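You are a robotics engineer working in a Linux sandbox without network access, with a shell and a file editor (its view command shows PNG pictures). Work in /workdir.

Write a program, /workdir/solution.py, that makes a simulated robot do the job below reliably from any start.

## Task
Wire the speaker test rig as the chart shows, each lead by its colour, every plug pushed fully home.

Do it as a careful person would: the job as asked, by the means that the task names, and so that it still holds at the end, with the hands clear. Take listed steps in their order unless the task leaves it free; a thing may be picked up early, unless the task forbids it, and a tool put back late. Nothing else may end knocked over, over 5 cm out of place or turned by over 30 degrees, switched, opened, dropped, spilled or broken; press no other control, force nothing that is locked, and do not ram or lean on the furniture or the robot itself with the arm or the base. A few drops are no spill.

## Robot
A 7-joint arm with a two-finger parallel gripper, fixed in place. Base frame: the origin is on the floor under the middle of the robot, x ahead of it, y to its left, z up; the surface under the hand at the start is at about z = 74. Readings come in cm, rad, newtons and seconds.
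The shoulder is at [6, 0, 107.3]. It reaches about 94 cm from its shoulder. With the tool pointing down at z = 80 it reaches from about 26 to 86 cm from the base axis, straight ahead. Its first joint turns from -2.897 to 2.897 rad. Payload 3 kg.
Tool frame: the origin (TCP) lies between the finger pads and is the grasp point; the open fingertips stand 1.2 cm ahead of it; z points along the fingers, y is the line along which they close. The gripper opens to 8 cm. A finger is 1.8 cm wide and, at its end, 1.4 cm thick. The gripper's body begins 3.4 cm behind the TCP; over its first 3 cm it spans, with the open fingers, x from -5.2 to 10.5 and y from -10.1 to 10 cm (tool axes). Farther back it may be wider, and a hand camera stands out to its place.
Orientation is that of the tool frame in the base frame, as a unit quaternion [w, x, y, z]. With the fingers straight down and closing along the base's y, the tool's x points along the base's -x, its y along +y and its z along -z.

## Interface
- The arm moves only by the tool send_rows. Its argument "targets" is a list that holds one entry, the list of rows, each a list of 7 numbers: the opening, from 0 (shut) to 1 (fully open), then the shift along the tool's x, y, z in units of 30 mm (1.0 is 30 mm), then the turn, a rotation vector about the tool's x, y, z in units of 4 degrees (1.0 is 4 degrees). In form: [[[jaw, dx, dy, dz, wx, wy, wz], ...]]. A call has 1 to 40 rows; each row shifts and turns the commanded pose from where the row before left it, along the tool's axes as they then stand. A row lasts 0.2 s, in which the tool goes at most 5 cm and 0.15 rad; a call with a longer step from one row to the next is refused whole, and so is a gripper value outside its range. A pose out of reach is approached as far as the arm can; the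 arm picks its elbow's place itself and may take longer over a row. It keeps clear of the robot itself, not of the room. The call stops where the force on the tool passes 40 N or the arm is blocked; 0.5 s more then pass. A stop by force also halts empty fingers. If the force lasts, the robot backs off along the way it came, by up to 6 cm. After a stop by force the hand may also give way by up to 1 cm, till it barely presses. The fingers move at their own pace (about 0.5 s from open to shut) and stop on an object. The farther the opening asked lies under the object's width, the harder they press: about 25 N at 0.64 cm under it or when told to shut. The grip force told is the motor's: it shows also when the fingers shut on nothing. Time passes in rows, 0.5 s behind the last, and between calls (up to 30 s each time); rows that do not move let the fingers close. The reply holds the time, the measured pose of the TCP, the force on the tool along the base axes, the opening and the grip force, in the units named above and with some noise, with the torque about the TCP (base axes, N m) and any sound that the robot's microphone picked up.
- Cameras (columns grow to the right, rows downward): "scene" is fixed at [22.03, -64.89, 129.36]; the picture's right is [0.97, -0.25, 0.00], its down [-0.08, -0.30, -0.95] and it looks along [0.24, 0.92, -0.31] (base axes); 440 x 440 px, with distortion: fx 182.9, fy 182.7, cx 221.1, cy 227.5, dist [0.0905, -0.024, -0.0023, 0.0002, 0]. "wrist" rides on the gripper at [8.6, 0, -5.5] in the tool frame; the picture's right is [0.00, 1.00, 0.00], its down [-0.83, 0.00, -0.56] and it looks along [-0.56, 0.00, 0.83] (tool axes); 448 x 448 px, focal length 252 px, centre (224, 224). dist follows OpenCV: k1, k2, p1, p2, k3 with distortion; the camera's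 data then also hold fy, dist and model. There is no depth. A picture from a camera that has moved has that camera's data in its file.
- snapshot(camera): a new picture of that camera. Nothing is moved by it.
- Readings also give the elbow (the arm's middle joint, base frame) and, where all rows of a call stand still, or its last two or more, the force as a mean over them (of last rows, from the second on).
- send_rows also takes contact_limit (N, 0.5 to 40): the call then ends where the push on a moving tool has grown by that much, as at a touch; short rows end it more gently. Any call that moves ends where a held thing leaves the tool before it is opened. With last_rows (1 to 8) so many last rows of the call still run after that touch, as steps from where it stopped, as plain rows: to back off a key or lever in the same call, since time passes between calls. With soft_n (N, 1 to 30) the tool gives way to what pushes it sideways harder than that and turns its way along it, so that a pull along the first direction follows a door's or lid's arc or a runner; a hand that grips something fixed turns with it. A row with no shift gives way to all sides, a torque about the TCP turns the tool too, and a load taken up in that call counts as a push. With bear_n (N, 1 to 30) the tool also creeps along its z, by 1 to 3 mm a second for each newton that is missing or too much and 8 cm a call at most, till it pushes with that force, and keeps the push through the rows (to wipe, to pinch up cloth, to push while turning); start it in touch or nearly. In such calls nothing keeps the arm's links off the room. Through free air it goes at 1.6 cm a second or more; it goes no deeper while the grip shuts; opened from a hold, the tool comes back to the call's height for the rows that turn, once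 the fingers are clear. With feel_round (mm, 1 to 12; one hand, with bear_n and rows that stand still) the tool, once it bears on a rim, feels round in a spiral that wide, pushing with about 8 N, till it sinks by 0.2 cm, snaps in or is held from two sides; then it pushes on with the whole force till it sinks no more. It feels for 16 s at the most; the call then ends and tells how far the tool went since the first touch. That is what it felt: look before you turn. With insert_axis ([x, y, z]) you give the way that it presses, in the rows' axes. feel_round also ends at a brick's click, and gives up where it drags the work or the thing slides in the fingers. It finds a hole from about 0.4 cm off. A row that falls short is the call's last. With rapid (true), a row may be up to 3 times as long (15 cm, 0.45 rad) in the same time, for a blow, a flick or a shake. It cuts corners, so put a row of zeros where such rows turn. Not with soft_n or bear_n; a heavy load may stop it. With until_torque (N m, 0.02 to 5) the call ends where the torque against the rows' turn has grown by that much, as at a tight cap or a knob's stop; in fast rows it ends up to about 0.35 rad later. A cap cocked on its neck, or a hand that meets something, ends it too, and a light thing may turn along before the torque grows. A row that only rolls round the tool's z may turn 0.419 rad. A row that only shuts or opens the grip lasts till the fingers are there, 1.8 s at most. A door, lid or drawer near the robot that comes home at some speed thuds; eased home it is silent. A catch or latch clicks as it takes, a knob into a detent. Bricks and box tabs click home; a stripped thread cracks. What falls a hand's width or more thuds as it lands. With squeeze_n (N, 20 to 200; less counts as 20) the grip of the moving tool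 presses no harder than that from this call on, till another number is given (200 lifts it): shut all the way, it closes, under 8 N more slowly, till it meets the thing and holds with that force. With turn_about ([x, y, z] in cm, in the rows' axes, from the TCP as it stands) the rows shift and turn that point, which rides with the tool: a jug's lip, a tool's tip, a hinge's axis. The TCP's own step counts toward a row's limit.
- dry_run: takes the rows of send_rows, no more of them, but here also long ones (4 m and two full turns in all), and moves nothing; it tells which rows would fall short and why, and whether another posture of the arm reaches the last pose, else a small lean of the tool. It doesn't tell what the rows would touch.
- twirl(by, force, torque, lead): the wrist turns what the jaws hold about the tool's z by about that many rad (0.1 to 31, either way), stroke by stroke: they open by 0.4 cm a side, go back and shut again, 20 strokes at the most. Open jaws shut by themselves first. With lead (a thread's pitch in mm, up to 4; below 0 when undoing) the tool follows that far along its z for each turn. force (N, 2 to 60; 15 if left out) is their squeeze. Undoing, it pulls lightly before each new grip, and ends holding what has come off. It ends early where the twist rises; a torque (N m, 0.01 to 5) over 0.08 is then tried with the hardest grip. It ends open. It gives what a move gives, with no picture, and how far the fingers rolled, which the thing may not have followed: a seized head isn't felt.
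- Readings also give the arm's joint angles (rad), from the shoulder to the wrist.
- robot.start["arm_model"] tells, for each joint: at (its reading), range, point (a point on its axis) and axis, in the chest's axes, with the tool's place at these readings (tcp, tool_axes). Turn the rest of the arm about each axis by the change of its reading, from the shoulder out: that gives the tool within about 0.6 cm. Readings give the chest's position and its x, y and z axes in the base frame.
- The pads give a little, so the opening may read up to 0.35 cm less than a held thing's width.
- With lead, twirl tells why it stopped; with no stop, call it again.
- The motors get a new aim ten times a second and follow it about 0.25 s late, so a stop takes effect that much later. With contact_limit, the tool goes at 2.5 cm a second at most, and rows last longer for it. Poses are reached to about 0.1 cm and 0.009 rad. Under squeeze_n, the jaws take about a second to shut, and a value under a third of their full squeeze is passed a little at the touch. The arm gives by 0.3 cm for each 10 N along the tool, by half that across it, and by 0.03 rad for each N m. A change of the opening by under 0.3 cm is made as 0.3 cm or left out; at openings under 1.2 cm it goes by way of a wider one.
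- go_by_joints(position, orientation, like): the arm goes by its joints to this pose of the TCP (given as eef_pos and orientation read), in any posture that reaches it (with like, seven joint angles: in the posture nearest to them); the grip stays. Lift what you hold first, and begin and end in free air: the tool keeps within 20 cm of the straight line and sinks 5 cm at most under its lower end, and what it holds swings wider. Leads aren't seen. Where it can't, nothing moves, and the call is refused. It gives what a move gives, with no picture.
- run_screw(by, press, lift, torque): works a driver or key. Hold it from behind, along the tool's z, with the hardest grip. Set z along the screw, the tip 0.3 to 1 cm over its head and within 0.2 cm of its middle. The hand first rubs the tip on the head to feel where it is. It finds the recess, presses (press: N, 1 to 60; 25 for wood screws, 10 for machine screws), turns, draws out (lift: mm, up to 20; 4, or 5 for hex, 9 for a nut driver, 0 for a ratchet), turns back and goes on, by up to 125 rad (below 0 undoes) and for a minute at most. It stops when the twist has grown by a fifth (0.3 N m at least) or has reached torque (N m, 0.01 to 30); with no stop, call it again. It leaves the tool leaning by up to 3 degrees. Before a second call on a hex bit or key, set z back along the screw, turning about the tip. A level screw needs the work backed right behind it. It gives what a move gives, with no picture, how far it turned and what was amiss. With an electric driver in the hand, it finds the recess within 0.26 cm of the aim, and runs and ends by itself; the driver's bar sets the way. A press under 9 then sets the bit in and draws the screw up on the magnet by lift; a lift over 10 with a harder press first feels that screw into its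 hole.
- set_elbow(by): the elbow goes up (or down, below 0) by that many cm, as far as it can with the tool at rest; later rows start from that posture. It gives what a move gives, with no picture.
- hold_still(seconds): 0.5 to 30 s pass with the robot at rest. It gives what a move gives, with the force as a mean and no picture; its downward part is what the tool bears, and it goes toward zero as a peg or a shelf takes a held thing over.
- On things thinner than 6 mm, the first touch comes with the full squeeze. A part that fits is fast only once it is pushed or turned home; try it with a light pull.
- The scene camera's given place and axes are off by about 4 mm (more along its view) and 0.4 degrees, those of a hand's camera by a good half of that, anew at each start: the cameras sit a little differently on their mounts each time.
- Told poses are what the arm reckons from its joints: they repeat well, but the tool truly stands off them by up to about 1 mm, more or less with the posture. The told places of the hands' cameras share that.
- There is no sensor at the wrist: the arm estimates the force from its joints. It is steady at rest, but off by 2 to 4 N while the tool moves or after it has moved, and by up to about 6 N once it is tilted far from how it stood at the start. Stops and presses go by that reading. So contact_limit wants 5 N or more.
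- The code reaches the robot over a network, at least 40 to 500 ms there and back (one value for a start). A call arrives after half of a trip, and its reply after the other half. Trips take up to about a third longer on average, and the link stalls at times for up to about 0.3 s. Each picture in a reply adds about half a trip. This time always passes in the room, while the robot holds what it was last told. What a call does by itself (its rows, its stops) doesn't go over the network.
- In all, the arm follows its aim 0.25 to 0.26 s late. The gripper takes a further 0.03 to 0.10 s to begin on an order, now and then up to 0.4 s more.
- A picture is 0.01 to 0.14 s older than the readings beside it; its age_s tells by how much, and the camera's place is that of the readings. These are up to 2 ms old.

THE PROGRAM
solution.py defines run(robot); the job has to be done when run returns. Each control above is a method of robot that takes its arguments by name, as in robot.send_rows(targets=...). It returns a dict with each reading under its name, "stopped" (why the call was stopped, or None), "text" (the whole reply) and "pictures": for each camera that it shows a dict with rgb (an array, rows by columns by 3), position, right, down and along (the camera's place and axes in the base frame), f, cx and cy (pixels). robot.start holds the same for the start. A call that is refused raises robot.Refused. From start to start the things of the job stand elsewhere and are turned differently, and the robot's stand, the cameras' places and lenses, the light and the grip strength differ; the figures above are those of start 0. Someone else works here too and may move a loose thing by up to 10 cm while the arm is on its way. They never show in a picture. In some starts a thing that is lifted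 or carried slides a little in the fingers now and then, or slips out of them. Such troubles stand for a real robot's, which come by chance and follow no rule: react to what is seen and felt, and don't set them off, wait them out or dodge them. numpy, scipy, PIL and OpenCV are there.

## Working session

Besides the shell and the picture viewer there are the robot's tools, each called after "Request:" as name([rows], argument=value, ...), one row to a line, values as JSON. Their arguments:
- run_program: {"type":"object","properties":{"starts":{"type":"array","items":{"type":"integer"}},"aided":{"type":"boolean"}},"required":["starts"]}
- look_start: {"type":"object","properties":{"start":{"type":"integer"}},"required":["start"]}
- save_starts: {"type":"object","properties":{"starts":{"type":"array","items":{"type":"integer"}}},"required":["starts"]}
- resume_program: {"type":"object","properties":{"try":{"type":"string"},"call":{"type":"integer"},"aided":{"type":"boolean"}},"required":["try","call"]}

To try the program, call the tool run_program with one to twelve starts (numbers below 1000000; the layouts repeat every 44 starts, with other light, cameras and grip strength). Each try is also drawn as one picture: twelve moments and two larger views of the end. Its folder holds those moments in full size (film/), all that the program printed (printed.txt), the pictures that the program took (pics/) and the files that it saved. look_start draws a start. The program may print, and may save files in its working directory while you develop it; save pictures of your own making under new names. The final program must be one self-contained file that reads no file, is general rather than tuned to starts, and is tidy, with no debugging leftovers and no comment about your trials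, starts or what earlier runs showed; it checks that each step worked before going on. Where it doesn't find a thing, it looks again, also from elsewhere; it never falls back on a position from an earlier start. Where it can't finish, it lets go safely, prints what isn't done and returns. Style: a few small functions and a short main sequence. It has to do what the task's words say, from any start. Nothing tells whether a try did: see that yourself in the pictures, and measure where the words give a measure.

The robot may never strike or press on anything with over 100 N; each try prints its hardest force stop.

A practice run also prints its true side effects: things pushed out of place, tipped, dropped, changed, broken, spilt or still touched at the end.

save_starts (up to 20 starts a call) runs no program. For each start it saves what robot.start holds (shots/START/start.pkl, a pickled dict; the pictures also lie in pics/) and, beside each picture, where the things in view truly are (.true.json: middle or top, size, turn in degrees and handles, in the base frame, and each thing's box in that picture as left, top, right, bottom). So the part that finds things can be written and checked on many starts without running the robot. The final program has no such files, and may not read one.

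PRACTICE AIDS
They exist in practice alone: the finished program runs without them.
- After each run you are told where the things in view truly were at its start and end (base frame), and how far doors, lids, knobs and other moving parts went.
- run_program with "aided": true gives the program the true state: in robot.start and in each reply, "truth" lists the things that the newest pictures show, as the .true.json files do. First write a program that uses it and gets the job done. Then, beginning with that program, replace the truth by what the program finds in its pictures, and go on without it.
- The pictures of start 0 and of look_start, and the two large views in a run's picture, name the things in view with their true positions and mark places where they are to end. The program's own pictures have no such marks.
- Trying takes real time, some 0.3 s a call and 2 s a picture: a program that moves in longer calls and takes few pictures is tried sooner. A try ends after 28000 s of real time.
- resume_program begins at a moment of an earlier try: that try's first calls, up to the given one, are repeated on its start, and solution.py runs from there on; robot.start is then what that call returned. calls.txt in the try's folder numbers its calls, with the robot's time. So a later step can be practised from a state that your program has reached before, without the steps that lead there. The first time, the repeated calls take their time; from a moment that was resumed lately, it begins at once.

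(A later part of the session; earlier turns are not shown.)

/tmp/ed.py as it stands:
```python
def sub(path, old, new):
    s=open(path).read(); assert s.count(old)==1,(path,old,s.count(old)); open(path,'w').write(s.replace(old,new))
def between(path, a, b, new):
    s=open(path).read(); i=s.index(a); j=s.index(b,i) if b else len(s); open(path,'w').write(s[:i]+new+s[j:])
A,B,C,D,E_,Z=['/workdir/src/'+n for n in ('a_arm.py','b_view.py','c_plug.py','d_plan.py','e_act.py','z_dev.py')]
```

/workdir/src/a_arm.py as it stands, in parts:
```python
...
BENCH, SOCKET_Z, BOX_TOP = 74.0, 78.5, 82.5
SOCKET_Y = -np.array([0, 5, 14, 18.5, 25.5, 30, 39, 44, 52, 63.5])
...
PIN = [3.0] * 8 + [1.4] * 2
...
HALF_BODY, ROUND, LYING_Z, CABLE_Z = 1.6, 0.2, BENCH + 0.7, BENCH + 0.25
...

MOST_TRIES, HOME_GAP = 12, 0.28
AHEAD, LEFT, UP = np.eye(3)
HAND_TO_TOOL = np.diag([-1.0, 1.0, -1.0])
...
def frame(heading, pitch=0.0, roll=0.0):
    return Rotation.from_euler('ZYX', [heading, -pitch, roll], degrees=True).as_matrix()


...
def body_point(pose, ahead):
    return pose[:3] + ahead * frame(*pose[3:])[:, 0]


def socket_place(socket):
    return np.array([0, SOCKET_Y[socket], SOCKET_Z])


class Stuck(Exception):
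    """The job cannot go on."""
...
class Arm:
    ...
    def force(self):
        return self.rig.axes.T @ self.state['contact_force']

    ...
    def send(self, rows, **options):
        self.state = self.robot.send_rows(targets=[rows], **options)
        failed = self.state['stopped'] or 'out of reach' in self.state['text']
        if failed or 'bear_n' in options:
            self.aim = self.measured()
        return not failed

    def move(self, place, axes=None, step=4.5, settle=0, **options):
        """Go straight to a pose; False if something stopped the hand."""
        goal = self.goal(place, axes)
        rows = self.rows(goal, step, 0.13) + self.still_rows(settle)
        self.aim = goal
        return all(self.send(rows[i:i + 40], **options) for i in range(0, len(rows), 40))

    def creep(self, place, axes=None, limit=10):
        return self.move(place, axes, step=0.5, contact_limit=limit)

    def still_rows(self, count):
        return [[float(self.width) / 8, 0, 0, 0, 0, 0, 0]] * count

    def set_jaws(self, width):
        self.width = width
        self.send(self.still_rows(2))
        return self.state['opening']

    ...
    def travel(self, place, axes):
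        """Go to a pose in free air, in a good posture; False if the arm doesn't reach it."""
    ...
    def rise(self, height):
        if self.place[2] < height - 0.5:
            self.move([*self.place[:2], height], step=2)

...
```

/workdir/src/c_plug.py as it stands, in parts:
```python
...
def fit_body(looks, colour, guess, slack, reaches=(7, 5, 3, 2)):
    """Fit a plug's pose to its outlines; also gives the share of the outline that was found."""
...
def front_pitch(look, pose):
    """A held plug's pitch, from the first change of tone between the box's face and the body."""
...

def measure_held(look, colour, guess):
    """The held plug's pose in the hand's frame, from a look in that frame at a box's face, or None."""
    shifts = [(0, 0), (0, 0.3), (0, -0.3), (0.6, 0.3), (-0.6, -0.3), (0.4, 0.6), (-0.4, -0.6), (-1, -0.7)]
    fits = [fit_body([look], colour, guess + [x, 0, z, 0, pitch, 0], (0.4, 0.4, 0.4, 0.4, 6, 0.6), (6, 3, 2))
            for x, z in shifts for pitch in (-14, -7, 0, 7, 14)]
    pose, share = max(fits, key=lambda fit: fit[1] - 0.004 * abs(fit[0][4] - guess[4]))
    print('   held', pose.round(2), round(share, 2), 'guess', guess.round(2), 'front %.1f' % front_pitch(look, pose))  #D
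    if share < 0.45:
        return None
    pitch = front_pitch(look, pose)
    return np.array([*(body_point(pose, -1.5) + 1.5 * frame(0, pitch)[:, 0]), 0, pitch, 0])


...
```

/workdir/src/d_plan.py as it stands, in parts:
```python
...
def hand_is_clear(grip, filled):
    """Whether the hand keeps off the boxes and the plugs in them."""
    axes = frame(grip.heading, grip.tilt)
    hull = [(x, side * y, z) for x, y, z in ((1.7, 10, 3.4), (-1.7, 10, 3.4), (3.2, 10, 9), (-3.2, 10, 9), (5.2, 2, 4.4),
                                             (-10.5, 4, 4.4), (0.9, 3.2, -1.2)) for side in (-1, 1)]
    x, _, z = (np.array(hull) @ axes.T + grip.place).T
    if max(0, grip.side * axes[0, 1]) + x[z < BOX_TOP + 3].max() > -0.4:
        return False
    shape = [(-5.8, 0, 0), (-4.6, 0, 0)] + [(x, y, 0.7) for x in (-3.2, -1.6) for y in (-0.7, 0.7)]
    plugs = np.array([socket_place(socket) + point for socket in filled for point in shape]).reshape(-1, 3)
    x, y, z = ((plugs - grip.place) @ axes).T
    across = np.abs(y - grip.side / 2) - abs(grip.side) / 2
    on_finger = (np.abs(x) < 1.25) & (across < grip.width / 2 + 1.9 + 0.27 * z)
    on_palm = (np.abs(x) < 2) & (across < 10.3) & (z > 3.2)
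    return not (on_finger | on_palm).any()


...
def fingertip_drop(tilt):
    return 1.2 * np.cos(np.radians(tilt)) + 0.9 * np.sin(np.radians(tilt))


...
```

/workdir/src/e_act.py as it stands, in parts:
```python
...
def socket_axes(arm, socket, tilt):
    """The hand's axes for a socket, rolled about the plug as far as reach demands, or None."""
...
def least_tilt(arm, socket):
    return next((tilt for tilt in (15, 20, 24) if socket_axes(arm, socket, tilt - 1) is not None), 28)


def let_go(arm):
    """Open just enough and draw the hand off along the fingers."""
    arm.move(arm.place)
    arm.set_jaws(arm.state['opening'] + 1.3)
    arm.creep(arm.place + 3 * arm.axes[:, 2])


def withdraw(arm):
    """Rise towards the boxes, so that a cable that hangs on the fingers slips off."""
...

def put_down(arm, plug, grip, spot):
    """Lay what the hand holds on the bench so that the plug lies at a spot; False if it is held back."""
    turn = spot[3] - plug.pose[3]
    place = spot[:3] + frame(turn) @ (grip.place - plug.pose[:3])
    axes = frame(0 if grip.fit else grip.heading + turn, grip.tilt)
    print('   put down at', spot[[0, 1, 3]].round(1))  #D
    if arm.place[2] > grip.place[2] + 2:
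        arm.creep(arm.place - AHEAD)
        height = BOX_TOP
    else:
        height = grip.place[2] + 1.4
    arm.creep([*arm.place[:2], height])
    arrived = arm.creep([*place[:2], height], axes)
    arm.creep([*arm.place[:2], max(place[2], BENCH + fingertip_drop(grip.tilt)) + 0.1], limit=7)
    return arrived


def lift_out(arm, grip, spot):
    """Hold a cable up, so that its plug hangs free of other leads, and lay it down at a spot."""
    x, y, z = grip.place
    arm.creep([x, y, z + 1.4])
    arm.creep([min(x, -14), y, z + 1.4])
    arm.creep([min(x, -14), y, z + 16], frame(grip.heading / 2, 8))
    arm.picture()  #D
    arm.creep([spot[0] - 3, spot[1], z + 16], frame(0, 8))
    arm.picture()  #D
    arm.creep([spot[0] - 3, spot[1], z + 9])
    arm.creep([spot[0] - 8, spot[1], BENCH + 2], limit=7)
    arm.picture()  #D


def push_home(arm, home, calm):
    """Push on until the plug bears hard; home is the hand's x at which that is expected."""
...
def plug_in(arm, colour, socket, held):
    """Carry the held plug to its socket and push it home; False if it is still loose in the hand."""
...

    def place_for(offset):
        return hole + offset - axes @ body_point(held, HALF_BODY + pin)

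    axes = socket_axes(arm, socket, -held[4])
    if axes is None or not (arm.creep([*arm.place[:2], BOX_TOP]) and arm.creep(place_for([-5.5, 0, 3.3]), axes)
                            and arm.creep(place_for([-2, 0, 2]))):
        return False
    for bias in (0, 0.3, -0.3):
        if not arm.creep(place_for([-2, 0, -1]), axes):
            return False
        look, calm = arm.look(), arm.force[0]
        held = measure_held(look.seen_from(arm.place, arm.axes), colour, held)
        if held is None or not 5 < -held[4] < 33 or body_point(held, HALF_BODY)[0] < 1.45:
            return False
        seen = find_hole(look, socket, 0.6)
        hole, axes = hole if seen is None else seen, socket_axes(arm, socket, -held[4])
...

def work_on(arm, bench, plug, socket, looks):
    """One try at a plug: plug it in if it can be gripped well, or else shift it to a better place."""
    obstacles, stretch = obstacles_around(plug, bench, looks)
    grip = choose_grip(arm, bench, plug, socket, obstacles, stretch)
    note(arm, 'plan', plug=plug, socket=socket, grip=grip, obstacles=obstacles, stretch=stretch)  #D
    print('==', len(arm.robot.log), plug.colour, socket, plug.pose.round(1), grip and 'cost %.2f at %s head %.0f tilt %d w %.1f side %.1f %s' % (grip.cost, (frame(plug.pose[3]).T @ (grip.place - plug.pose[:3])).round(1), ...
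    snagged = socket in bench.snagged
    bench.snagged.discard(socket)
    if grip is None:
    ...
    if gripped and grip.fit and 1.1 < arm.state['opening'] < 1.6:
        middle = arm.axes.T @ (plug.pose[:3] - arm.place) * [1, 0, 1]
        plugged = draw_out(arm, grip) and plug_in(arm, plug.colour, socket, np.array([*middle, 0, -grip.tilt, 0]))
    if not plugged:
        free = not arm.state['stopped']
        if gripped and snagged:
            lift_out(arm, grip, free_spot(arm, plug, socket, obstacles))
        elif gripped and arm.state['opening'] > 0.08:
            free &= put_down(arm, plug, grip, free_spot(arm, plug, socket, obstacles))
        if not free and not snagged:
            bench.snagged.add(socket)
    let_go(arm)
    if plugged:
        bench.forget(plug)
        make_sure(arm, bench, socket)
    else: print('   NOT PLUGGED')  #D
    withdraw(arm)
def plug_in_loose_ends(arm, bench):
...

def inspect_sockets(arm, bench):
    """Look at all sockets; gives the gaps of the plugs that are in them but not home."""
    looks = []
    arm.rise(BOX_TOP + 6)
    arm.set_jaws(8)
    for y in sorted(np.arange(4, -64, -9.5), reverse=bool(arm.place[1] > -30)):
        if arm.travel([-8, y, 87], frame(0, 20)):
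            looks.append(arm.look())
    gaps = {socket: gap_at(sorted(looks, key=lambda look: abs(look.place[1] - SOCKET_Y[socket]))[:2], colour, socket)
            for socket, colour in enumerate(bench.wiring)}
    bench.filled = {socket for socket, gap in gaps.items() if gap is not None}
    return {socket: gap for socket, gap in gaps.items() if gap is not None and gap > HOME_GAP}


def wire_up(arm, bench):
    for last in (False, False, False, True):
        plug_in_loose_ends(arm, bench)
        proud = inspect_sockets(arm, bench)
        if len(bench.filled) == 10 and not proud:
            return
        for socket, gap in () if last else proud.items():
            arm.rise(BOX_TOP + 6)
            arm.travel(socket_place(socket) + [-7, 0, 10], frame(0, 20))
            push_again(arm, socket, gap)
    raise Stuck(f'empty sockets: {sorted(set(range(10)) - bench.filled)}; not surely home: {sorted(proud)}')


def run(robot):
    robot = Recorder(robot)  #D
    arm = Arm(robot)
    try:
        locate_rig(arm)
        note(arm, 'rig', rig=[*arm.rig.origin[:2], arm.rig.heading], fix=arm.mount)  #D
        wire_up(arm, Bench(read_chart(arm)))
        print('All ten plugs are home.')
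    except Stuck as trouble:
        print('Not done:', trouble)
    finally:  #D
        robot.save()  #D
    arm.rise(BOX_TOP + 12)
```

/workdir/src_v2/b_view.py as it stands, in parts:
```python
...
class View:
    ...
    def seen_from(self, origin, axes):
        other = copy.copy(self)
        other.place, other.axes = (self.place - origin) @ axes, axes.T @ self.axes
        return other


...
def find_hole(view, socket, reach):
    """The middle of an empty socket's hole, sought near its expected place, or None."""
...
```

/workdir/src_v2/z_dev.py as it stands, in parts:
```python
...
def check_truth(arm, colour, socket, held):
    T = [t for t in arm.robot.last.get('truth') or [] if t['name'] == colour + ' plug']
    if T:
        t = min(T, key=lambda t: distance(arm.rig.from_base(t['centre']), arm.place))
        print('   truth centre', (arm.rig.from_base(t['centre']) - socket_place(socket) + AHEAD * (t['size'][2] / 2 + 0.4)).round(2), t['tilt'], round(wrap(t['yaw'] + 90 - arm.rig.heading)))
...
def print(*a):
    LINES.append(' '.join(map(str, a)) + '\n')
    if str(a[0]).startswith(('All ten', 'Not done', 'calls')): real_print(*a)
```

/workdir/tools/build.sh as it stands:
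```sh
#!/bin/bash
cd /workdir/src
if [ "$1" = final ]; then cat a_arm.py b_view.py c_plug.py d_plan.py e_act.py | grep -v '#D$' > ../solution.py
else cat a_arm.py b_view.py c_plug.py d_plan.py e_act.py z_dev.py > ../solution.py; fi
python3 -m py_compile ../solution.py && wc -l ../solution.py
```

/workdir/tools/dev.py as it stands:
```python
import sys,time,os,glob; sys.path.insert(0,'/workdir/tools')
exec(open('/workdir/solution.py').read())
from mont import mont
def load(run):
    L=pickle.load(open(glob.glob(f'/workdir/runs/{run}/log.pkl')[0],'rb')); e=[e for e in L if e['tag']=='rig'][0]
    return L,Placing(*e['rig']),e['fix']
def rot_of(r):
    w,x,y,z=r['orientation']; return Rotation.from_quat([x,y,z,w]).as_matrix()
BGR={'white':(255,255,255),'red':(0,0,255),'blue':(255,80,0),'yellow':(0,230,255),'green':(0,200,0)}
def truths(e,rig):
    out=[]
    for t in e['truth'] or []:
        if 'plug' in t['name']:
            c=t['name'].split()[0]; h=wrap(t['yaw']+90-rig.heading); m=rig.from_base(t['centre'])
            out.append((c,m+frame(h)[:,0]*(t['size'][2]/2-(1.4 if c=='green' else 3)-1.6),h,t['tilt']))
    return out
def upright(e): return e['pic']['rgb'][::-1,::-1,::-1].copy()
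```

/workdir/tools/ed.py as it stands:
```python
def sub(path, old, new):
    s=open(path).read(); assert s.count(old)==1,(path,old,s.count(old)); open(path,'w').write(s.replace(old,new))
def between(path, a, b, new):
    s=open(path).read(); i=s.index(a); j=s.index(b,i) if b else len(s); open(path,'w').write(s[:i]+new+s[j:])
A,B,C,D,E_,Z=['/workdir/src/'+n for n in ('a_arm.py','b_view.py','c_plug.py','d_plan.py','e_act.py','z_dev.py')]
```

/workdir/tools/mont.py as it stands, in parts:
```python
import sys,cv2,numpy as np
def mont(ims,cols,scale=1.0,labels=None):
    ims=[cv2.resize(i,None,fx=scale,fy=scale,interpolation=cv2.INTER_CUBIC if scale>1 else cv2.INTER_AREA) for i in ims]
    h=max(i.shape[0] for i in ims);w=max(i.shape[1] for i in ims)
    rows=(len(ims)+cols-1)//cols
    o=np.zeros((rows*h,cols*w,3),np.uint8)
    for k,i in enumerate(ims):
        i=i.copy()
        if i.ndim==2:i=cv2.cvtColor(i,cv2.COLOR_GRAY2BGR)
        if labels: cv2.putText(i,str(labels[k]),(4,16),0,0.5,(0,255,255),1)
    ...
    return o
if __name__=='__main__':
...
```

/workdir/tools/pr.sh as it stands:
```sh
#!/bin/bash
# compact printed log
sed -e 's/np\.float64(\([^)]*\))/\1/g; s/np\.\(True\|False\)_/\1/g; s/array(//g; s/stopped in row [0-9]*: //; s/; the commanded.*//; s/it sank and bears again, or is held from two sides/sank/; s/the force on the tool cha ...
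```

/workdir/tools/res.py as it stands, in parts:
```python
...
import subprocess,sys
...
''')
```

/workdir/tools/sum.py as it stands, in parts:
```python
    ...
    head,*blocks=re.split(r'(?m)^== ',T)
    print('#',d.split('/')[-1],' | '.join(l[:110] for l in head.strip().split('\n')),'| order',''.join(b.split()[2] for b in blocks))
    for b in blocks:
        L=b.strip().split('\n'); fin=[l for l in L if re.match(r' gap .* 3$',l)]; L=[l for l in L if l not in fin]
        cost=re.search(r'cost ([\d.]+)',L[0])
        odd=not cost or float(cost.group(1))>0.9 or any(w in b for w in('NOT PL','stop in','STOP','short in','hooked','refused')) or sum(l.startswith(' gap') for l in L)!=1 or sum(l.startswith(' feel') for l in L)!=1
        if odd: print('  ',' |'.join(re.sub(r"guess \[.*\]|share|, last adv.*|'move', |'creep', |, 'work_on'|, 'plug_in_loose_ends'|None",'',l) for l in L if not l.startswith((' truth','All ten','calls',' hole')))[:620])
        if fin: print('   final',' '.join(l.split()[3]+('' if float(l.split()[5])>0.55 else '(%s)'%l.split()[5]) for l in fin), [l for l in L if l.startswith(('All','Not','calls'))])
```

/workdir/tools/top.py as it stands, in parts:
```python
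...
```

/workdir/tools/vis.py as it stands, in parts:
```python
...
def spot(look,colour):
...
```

View /workdir/v/a.png

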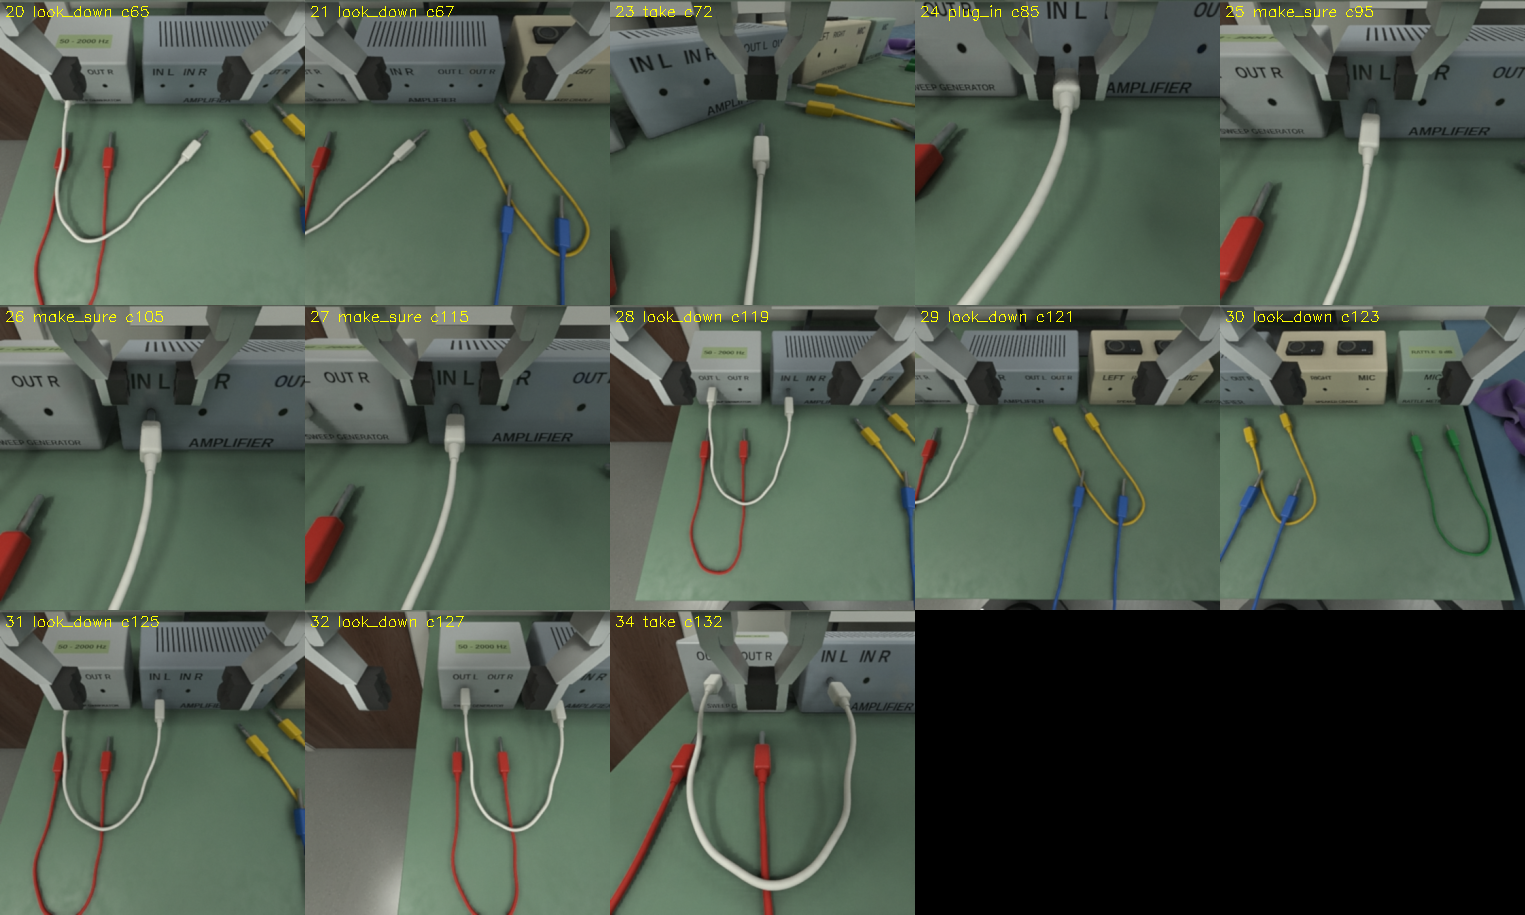

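```bash
cd /workdir && cat > /tmp/st.py <<'E'
import glob,re,numpy as np
rows=[]
for f in sorted(glob.glob('/workdir/runs/01[359]*/log.txt')):
    T=re.sub(r'np\.float64\(([^)]*)\)',r'\1',open(f).read())
    for b in re.split(r'(?m)^== ',T)[1:]:
        m=re.search(r'held \[(.*?)\] ([\d.]+) guess \[(.*?)\] front (\S+)\n.*?feel \[(.*?)\].*?push (\S+), past home (\S+)',b,re.S)
        o=re.search(r'opening (\S+) force (\d+)',b); g=re.search(r'gap \d \w+ (\S+) share',b)
        if m and g:
            h,gs,fe=[np.array(m.group(i).split(),float) for i in (1,3,5)]
            rows.append((f.split('/')[-2],b.split()[1],b.split()[2],int(o.group(2)),h[0]-gs[0],h[2]-gs[2],h[4]-gs[4],float(m.group(4))-gs[4],float(m.group(2)),*fe,float(m.group(7)),float(g.group(1))))
print(len(rows)); A=np.array([r[3:] for r in rows]); np.set_printoptions(precision=2,suppress=True,linewidth=200)
print('grip dx dz dpitch dfront share feelx feely feelz past gap'); print(np.percentile(A,[2,10,50,90,98],axis=0))
for r in rows:
    if r[-1]>0.3 or abs(r[-3])>0.13 or abs(r[4]-0.25)>0.5: print(r[:3],np.array(r[3:]))
E
python3 /tmp/st.py; cat > /tmp/z.py <<'E'
exec(open('/workdir/tools/dev.py').read())
L,rig,fix=load('019_start29'); ims=[]
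for k in [k for k in range(len(L)) if L[k]['tag']=='plug_in'][:4]:
    ims.append(cv2.resize(upright(L[k])[80:200,164:284],None,fx=3.2,fy=3.2,interpolation=cv2.INTER_CUBIC))
cv2.imwrite('/workdir/v/a.png',np.hstack(ims))
E
python3 /tmp/z.py
```

```text
240
grip dx dz dpitch dfront share feelx feely feelz past gap
[[ 22.    -0.07  -0.36 -10.39  -1.81   0.68   1.04  -0.07  -0.12  -0.37  -0.06]
 [ 26.     0.05  -0.22  -0.41  -0.4    0.73   1.13  -0.05  -0.05   0.    -0.01]
 [ 32.     0.19  -0.11   0.98   0.6    0.8    1.9    0.     0.     0.14   0.07]
 [ 42.     0.29  -0.01   2.46   2.11   0.84   2.08   0.05   0.06   0.23   0.19]
 [ 44.     0.56   0.06   4.61   4.2    0.85   2.15   0.07   0.09   0.35   0.79]]
('015_start13', 'white', '2') [39.    0.14 -0.11  0.95  0.4   0.82  1.79 -0.04  0.09 -1.11  1.25]
('015_start13', 'yellow', '7') [39.    0.19 -0.16  1.48  1.    0.82  1.9  -0.03  0.01 -0.95  1.19]
('015_start14', 'red', '3') [42.    0.22 -0.13  1.65  1.1   0.79  1.9   0.01 -0.04 -0.79  0.53]
('015_start14', 'green', '8') [ 42.     0.76  -0.7  -12.42  -1.4    0.74   1.55   0.01   0.03   0.21   0.51]
('015_start19', 'white', '2') [44.    0.14 -0.11  4.12  3.6   0.72  1.79  0.02  0.07 -1.02  1.07]
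('015_start19', 'green', '9') [44.    0.13 -0.01  2.91  2.4   0.78  0.89 -0.08  0.09 -0.04  0.64]
('015_start21', 'red', '3') [43.    0.15 -0.19 -0.27  0.7   0.83  1.86  0.01  0.15  0.14  0.05]
('019_start23', 'green', '9') [27.    0.27 -0.11  1.03  0.5   0.85  1.11 -0.05 -0.01 -0.25  0.71]
('019_start25', 'white', '0') [ 29.     1.22  -0.1   -9.8  -10.3    0.59   2.1   -0.25  -0.43   1.29   1.65]
('019_start25', 'blue', '4') [29.    0.24 -0.21  1.36  0.9   0.83  1.93 -0.11 -0.16  0.21  0.14]
('019_start28', 'blue', '6') [30.    1.09 -0.36  4.59  3.6   0.74  2.3  -0.06 -0.23  0.46  0.12]
('019_start29', 'white', '2') [38.   -0.15  0.    4.46  4.    0.71  0.83  0.04  0.16 -2.14  1.17]
('019_start32', 'green', '9') [30.    0.28 -0.07  3.48  2.5   0.81  1.19 -0.13 -0.06 -0.18  0.5 ]
('019_start4', 'red', '1') [27.    0.82 -0.47  0.99  0.5   0.81  2.28  0.06 -0.1   0.43  0.17]
('019_start8', 'blue', '6') [31.    1.68 -0.55  3.8   2.8   0.77  2.34  0.02 -0.2   0.73  0.14]
```

View /workdir/v/a.png

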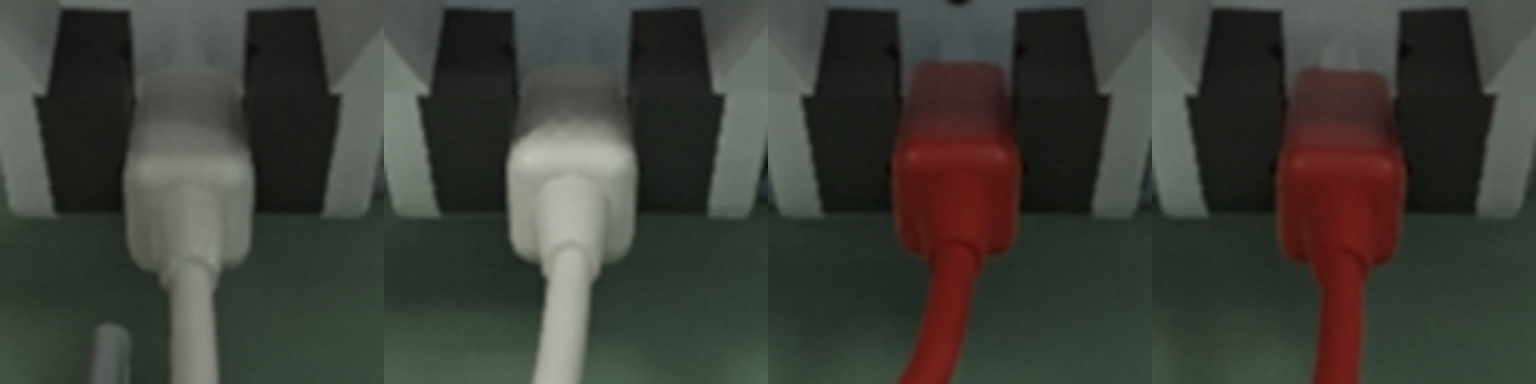

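```bash
cd /workdir && python3 - <<'E'
s=open('/workdir/tools/sum.py').read()
s=s.replace("r' gap .* 3$'","r' gap .* 2$'")
s=s.replace('''[:620])''','''[:330])''').replace("""r"guess \\[.*\\]|share|""","""r"guess \\[.*\\]|share|dy .*|force 2\\d|, 'plug_in_loose_ends'|""").replace("' truth','All ten','calls',' hole'","' truth','All ten','calls',' hole',' above',' depth'")
s=s.replace("""' | '.join(l[:110] for l in head.strip().split('\\n'))""","""head.count('lookout'),head.strip()[-8:]""")
open('/workdir/tools/sum.py','w').write(s)
E
python3 tools/top.py 019_start30 019_start25 && cp v/a.png /tmp/a0.png; python3 tools/show.py 019_start30 38 55 && cp v/a.png /tmp/a1.png; python3 tools/show.py 019_start25 26 && python3 -c "
import cv2,numpy as np
A=[cv2.imread(f) for f in ('/tmp/a0.png','/tmp/a1.png','/workdir/v/a.png')]; w=max(a.shape[1] for a in A)
cv2.imwrite('/workdir/v/a.png',np.vstack([np.pad(a,((0,0),(0,w-a.shape[1]),(0,0))) for a in A]))"
```

```text
(no output)
```

View /workdir/v/a.png

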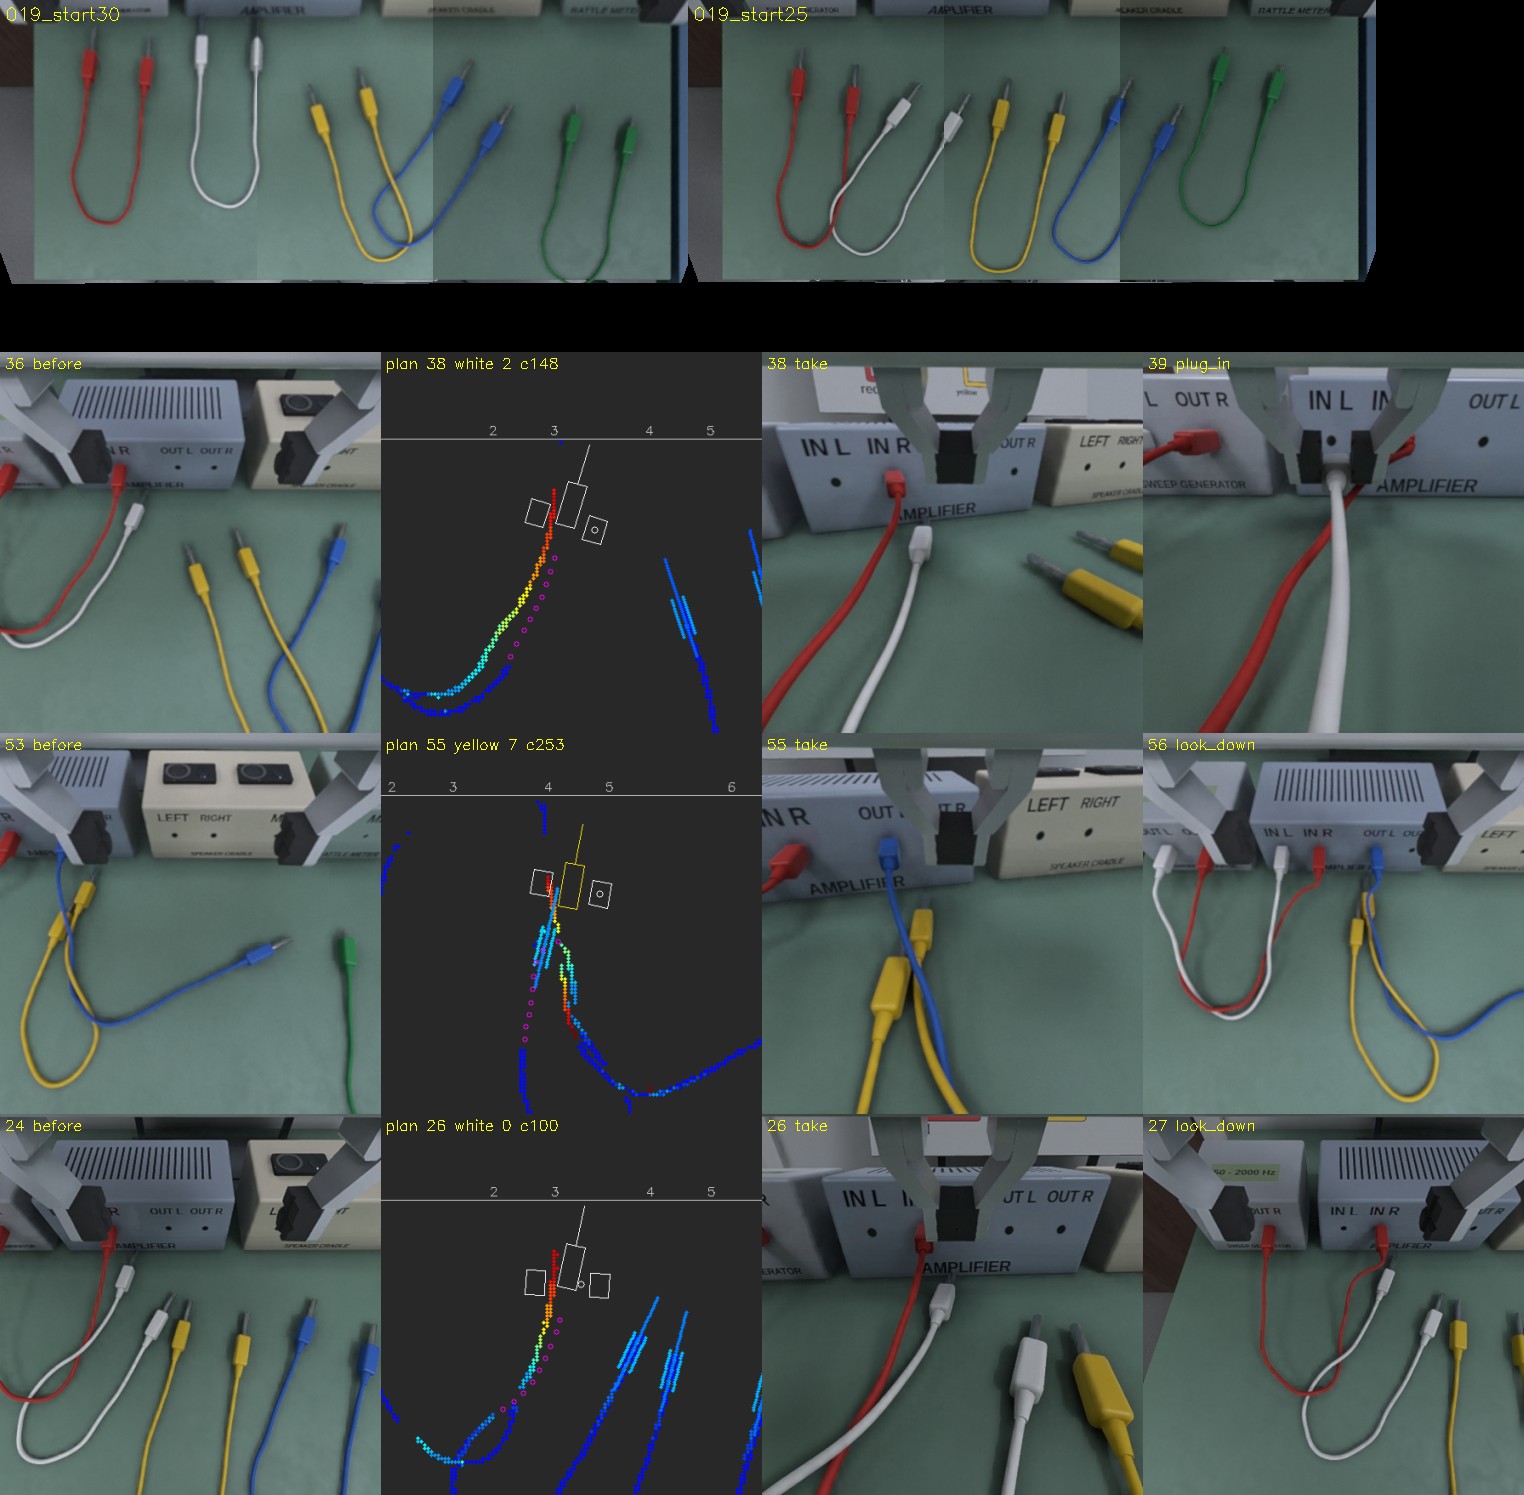

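```bash
cd /workdir && cat >> /tmp/st.py <<'E'
ok=(np.abs(A[:,4])<5)&(A[:,6]>1.3)
for lo,hi in ((-5,-0.5),(-0.5,0.5),(0.5,1.2),(1.2,2),(2,3),(3,5)):
    m=ok&(A[:,4]>=lo)&(A[:,4]<hi); print(lo,hi,m.sum(),'feel z',A[m,8].mean().round(3),A[m,8].std().round(3),'dx',A[m,1].mean().round(2),'dz',A[m,2].mean().round(2))
E
python3 /tmp/st.py | tail -6
```

```text
-5 -0.5 12 feel z 0.013 0.035 dx 0.26 dz -0.19
-0.5 0.5 75 feel z 0.009 0.039 dx 0.18 dz -0.1
0.5 1.2 67 feel z 0.001 0.052 dx 0.18 dz -0.12
1.2 2 21 feel z -0.003 0.041 dx 0.17 dz -0.1
2 3 8 feel z -0.002 0.093 dx 0.29 dz -0.17
3 5 7 feel z -0.023 0.088 dx 0.32 dz -0.21
```

```bash
cd /workdir && cat > /tmp/e.py <<'E'
exec(open('tools/ed.py').read())
sub(A,"        self.send(self.still_rows(2))\n        return self.state['opening']","        self.send(self.still_rows(2), squeeze_n=SQUEEZE)\n        return self.state['opening']")
sub(A,"MOST_TRIES, HOME_GAP = 12, 0.28","MOST_TRIES, HOME_GAP, SQUEEZE = 12, 0.28, 26")
sub(C,"def measure_held(look, colour, guess):\n    \"\"\"The held plug's pose in the hand's frame, from a look in that frame at a box's face, or None.\"\"\"",
      "def measure_held(look, colour, guess, lean):\n    \"\"\"The held plug's pose in the hand's frame, with lean added to its pitch, or None.\"\"\"")
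sub(C,"    pitch = front_pitch(look, pose)\n","    pitch = front_pitch(look, pose) + lean\n")
sub(D,"shape = [(-5.8, 0, 0), (-4.6, 0, 0)] + [","shape = [(-6.6, 0, -0.3), (-4.6, 0, 0)] + [")
between(E_,"def put_down","def lift_out",'''def put_down(arm, place, axes):
    """Bring what the hand holds to a place on the bench; False if it is held back on the way."""
    print('   put down at', place.round(1))  #D
    height = place[2] + 1.3
    if arm.place[2] > place[2] + 2:
        arm.creep(arm.place - AHEAD)
        height = BOX_TOP
    arm.creep([*arm.place[:2], height])
    arrived = arm.creep([*place[:2], height], axes)
    arm.creep([*arm.place[:2], place[2]], limit=7)
    return arrived


def shift(arm, plug, grip, spot):
    """Move the hand such that the plug comes to lie at a spot."""
    turn = spot[3] - plug.pose[3]
    place = spot[:3] + frame(turn) @ (grip.place - plug.pose[:3])
    place[2] = max(place[2], BENCH + fingertip_drop(grip.tilt)) + 0.1
    return put_down(arm, place, frame(0 if grip.fit else grip.heading + turn, grip.tilt))


''')
sub(E_,"free &= put_down(arm, plug, grip,","free &= shift(arm, plug, grip,")
between(E_,"    for bias in (0, 0.3, -0.3):","def work_on",'''    for lean in (0, -3.5, 3.5):
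        if not arm.creep(place_for([-2, 0, -1]), axes):
            return False
        look, calm = arm.look(), arm.force[0]
        held = measure_held(look.seen_from(arm.place, arm.axes), colour, held, lean)
        if held is None or not (3 < -held[4] < 33 and -0.1 < held[0] < 1.9):
            return False
        seen = find_hole(look, socket, 0.6)
        hole, axes = hole if seen is None else seen, socket_axes(arm, socket, -held[4])
        print('   hole', None if seen is None else (seen - socket_place(socket)).round(2))  #D
        if axes is None:
            return False
        if not (arm.creep(place_for([-1.2, 0, 0]), axes) and arm.creep(place_for([-0.4, 0, 0]))):
            continue
        check_truth(arm, colour, socket, held)  #D
        along = HAND_TO_TOOL @ axes.T @ AHEAD
        arm.send(arm.still_rows(3), bear_n=14, feel_round=5, insert_axis=[float(v) for v in along])
        print('   feel', (arm.place - place_for(0)).round(2), arm.state['stopped'])  #D
        mouth = place_for(0)[0]
        if arm.place[0] > mouth + 0.55:
            push_home(arm, mouth + pin, calm)
            print('   depth', (arm.place - place_for(0)).round(2), arm.state['stopped'])  #D
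            if arm.place[0] > mouth + pin / 2:
                return True
        arm.move([mouth - 1, *arm.place[1:]], step=0.3)
    return False


def plug_in_socket(looks, colour, socket):
    """The pose of the plug in a socket, which may droop if only its tip is in, or None."""
    guesses = [(gap, 0, roll) for gap in (0, 0.6, 1.2, 2) for roll in (0, 30, -30)] + [(2.3, 7, 0), (2.3, 14, 0)]
    fits = [fit_body(looks, colour, [*(socket_place(socket) - (HALF_BODY + gap) * frame(0, pitch)[:, 0]), 0, pitch, roll],
                     (1, 0.2, 0.01, 0.5, 0.5, 15), (5, 3, 2)) for gap, pitch, roll in guesses]
    pose, share = max(fits, key=lambda fit: fit[1] - 0.01 * fit[0][4])
    print('   gap', socket, colour, '%.2f' % gap_of(pose), 'share %.2f' % share, 'dy %.2f pitch %.0f roll %.0f' % (pose[1] - SOCKET_Y[socket], pose[4], pose[5]), len(looks))  #D
    return pose if share > 0.35 else None


def gap_of(pose):
    """How far a plug's body stands off the box's face."""
    return -HALF_BODY - pose[0]


def push_again(arm, colour, socket, pose):
    """Take a plug that sits in its socket and push it home; if it jams, plug it in afresh."""
    tilt = least_tilt(arm, socket)
    axes = socket_axes(arm, socket, tilt)
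    if axes is None:
        return
    place = body_point(pose, -0.6) + 0.8 * axes[:, 2]
    arm.width = 3.0
    arm.move(place + 4 * axes[:, 2], axes, step=2)
    if arm.creep(place, limit=8) and arm.set_jaws(0) > 1:
        home = place[0] + gap_of(pose)
        push_home(arm, home, arm.force[0])
        if arm.place[0] < home - 0.8:
            arm.move([home - PIN[socket] - 1, *arm.place[1:]], step=0.3)
            if not plug_in(arm, colour, socket, np.array([0.6, 0, -0.8, 0, pose[4] - tilt, 0])):
                put_down(arm, np.array([-13, SOCKET_Y[socket], LYING_Z + 1]), frame(0, tilt))
    let_go(arm)


def make_sure(arm, bench, socket):
    """Look at a plug that was just let go, and push again while it isn't home."""
    for again in (True, True, False):
        pose = plug_in_socket([arm.look()], bench.wiring[socket], socket)
        if pose is None:
            return
        if gap_of(pose) < HOME_GAP or not again:
            bench.filled.add(socket)
            return
        push_again(arm, bench.wiring[socket], socket, pose)


''')
between(E_,"def inspect_sockets","def run(",'''def inspect_sockets(arm, bench):
    """Look at all sockets; gives the poses of the plugs that are in them but not home."""
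    looks, poses = [], {}
    arm.rise(BOX_TOP + 6)
    arm.set_jaws(8)
    for y in sorted(np.arange(4, -64, -9.5), reverse=bool(arm.place[1] > -30)):
        if arm.travel([-8, y, 87], frame(0, 20)):
            looks.append(arm.look())
    for socket, colour in enumerate(bench.wiring):
        looks.sort(key=lambda look: abs(look.place[1] - SOCKET_Y[socket]))
        poses[socket] = plug_in_socket(looks[:2], colour, socket)
    bench.filled = {socket for socket, pose in poses.items() if pose is not None}
    return {socket: poses[socket] for socket in bench.filled if gap_of(poses[socket]) > HOME_GAP}


def wire_up(arm, bench):
    for last in (False, False, False, True):
        plug_in_loose_ends(arm, bench)
        proud = inspect_sockets(arm, bench)
        if len(bench.filled) == 10 and not proud:
            return
        for socket, pose in () if last else proud.items():
            arm.travel(socket_place(socket) + [-7, 0, 10], frame(0, 20))
            push_again(arm, bench.wiring[socket], socket, pose)
            withdraw(arm)
    raise Stuck(f'empty sockets: {sorted(set(range(10)) - bench.filled)}; not surely home: {sorted(proud)}')


''')
s=open(E_).read().replace('plug_in_socket','seated_plug'); open(E_,'w').write(s)
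E
python3 /tmp/e.py && python3 tools/res.py 019_start29 0123456789 "" "Bench.lacks_plugs = lambda s: False"; grep go_by runs/019_start29/calls.txt | awk '$1>110 && $1<130 || $1>400' | tr '\n' ';'
```

```text
1145 ../solution.py
118 177.9 s go_by_joints;120 180.5 s go_by_joints;122 182.4 s go_by_joints;124 185.7 s go_by_joints;126 187.3 s go_by_joints;414 665.5 s go_by_joints;416 667.3 s go_by_joints;418 669.0 s go_by_joints;420 670.7 s go_by_joints;422 672.4 s go_by_joints;424 674.2 s go_by_joints;426 677.2 s go_by_joints;428 679.0 s go_by_joints;431 683.8 s go_by_joints;444 703.6 s go_by_joints;446 705.2 s go_by_joints;448 708.2 s go_by_joints;450 710.0 s go_by_joints;452 711.7 s go_by_joints;454 713.4 s go_by_joints;456 715.1 s go_by_joints;458 716.8 s go_by_joints;461 722.5 s go_by_joints;473 740.6 s go_by_joints;475 742.3 s go_by_joints;477 745.2 s go_by_joints;479 747.1 s go_by_joints;481 749.0 s go_by_joints;483 750.6 s go_by_joints;485 752.3 s go_by_joints;487 754.0 s go_by_joints;490 759.9 s go_by_joints;502 778.3 s go_by_joints;504 780.0 s go_by_joints;506 782.9 s go_by_joints;508 784.7 s go_by_joints;510 786.5 s go_by_joints;512 788.1 s go_by_joints;514 789.8 s go_by_joints;516 791.5 s go_by_joints;
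```

Request:
resume_program(try="019_start29", call=414)

```text
start 29: the program ran to its end; ended at 757 s after 63 calls; force stops 0; side effects: none; picture: runs/020_start29/film.png
truly, at the start (base frame, cm): white lead middle [39.3, 27.5, 74.3]; red lead middle [26.9, 39.1, 74.3]; blue lead middle [42.8, 10.4, 74.2]; blue plug middle [51.3, 20.1, 74.7], turned -57.0 degrees; blue plug middle [55.1, 14.2, 74.7], turned -57.0 degrees; yellow lead middle [56.3, 18.1, 74.3]; yellow plug middle [56.7, 31.0, 74.7], turned -18.0 degrees; yellow plug middle [63.4, 28.8, 74.7], turned -18.0 degrees; green lead middle [73.5, -4.9, 74.3]; green plug middle [77.3, 6.6, 74.7], turned -35.0 degrees; green plug middle [83.0, 2.6, 74.7], turned -35.0 degrees
truly, at the end (base frame, cm): white lead middle [38.1, 42.1, 76.1]; red lead middle [39.6, 40.4, 76.3]; blue lead middle [54.7, 25.0, 76.4]; yellow lead middle [58.5, 21.2, 76.3]; yellow plug middle [71.6, 24.9, 78.5], turned -45.0 degrees; green lead middle [72.8, 6.7, 76.4]; green plug middle [76.6, 18.6, 78.5], turned -45.0 degrees; green plug middle [84.8, 10.5, 78.5], turned -45.0 degrees; purple cloth middle [96.5, -8.1, 75.4], its own corners [[84.6, -12.8, 75.2], [94.0, -19.0, 74.1], [107.1, -11.5, 74.1], [95.0, 6.0, 74.1]], 34% lying open
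truly, parts that move: door lever turns from 0 (shut) to 40 (open) degrees: -0 at the start, -0 to -0 on the way, -0 at the end
All ten plugs are home.
calls 62 pictures 17 time 753.6
```

```bash
cd /workdir && bash tools/pr.sh 020_start29 | grep -v "gap [013-9]" | cut -c1-150
```

```text
 gap 2 white 1.99 share 0.61 dy -0.12 pitch 7 roll -1 2
 push 25.6, past home -1.93
 held [ 0.45 -0.08 -0.63 0.02 -8.9 -0.01] 0.75 guess [ 0.6 0. -0.8 0. -7.94 0. ] front -8.9
 hole [ 0. -0.16 0.13]
 feel [ 1.81 -0. 0.02] sank
 push 27.1, past home -0.05
 depth [ 2.95 0.05 -0.07] None
 gap 2 white 0.09 share 0.54 dy -0.04 pitch 0 roll 30 2
All ten plugs are home.
calls 62 pictures 17 time 753.6
```

```bash
cd /workdir && tools/build.sh
```

```text
1145 ../solution.py
```

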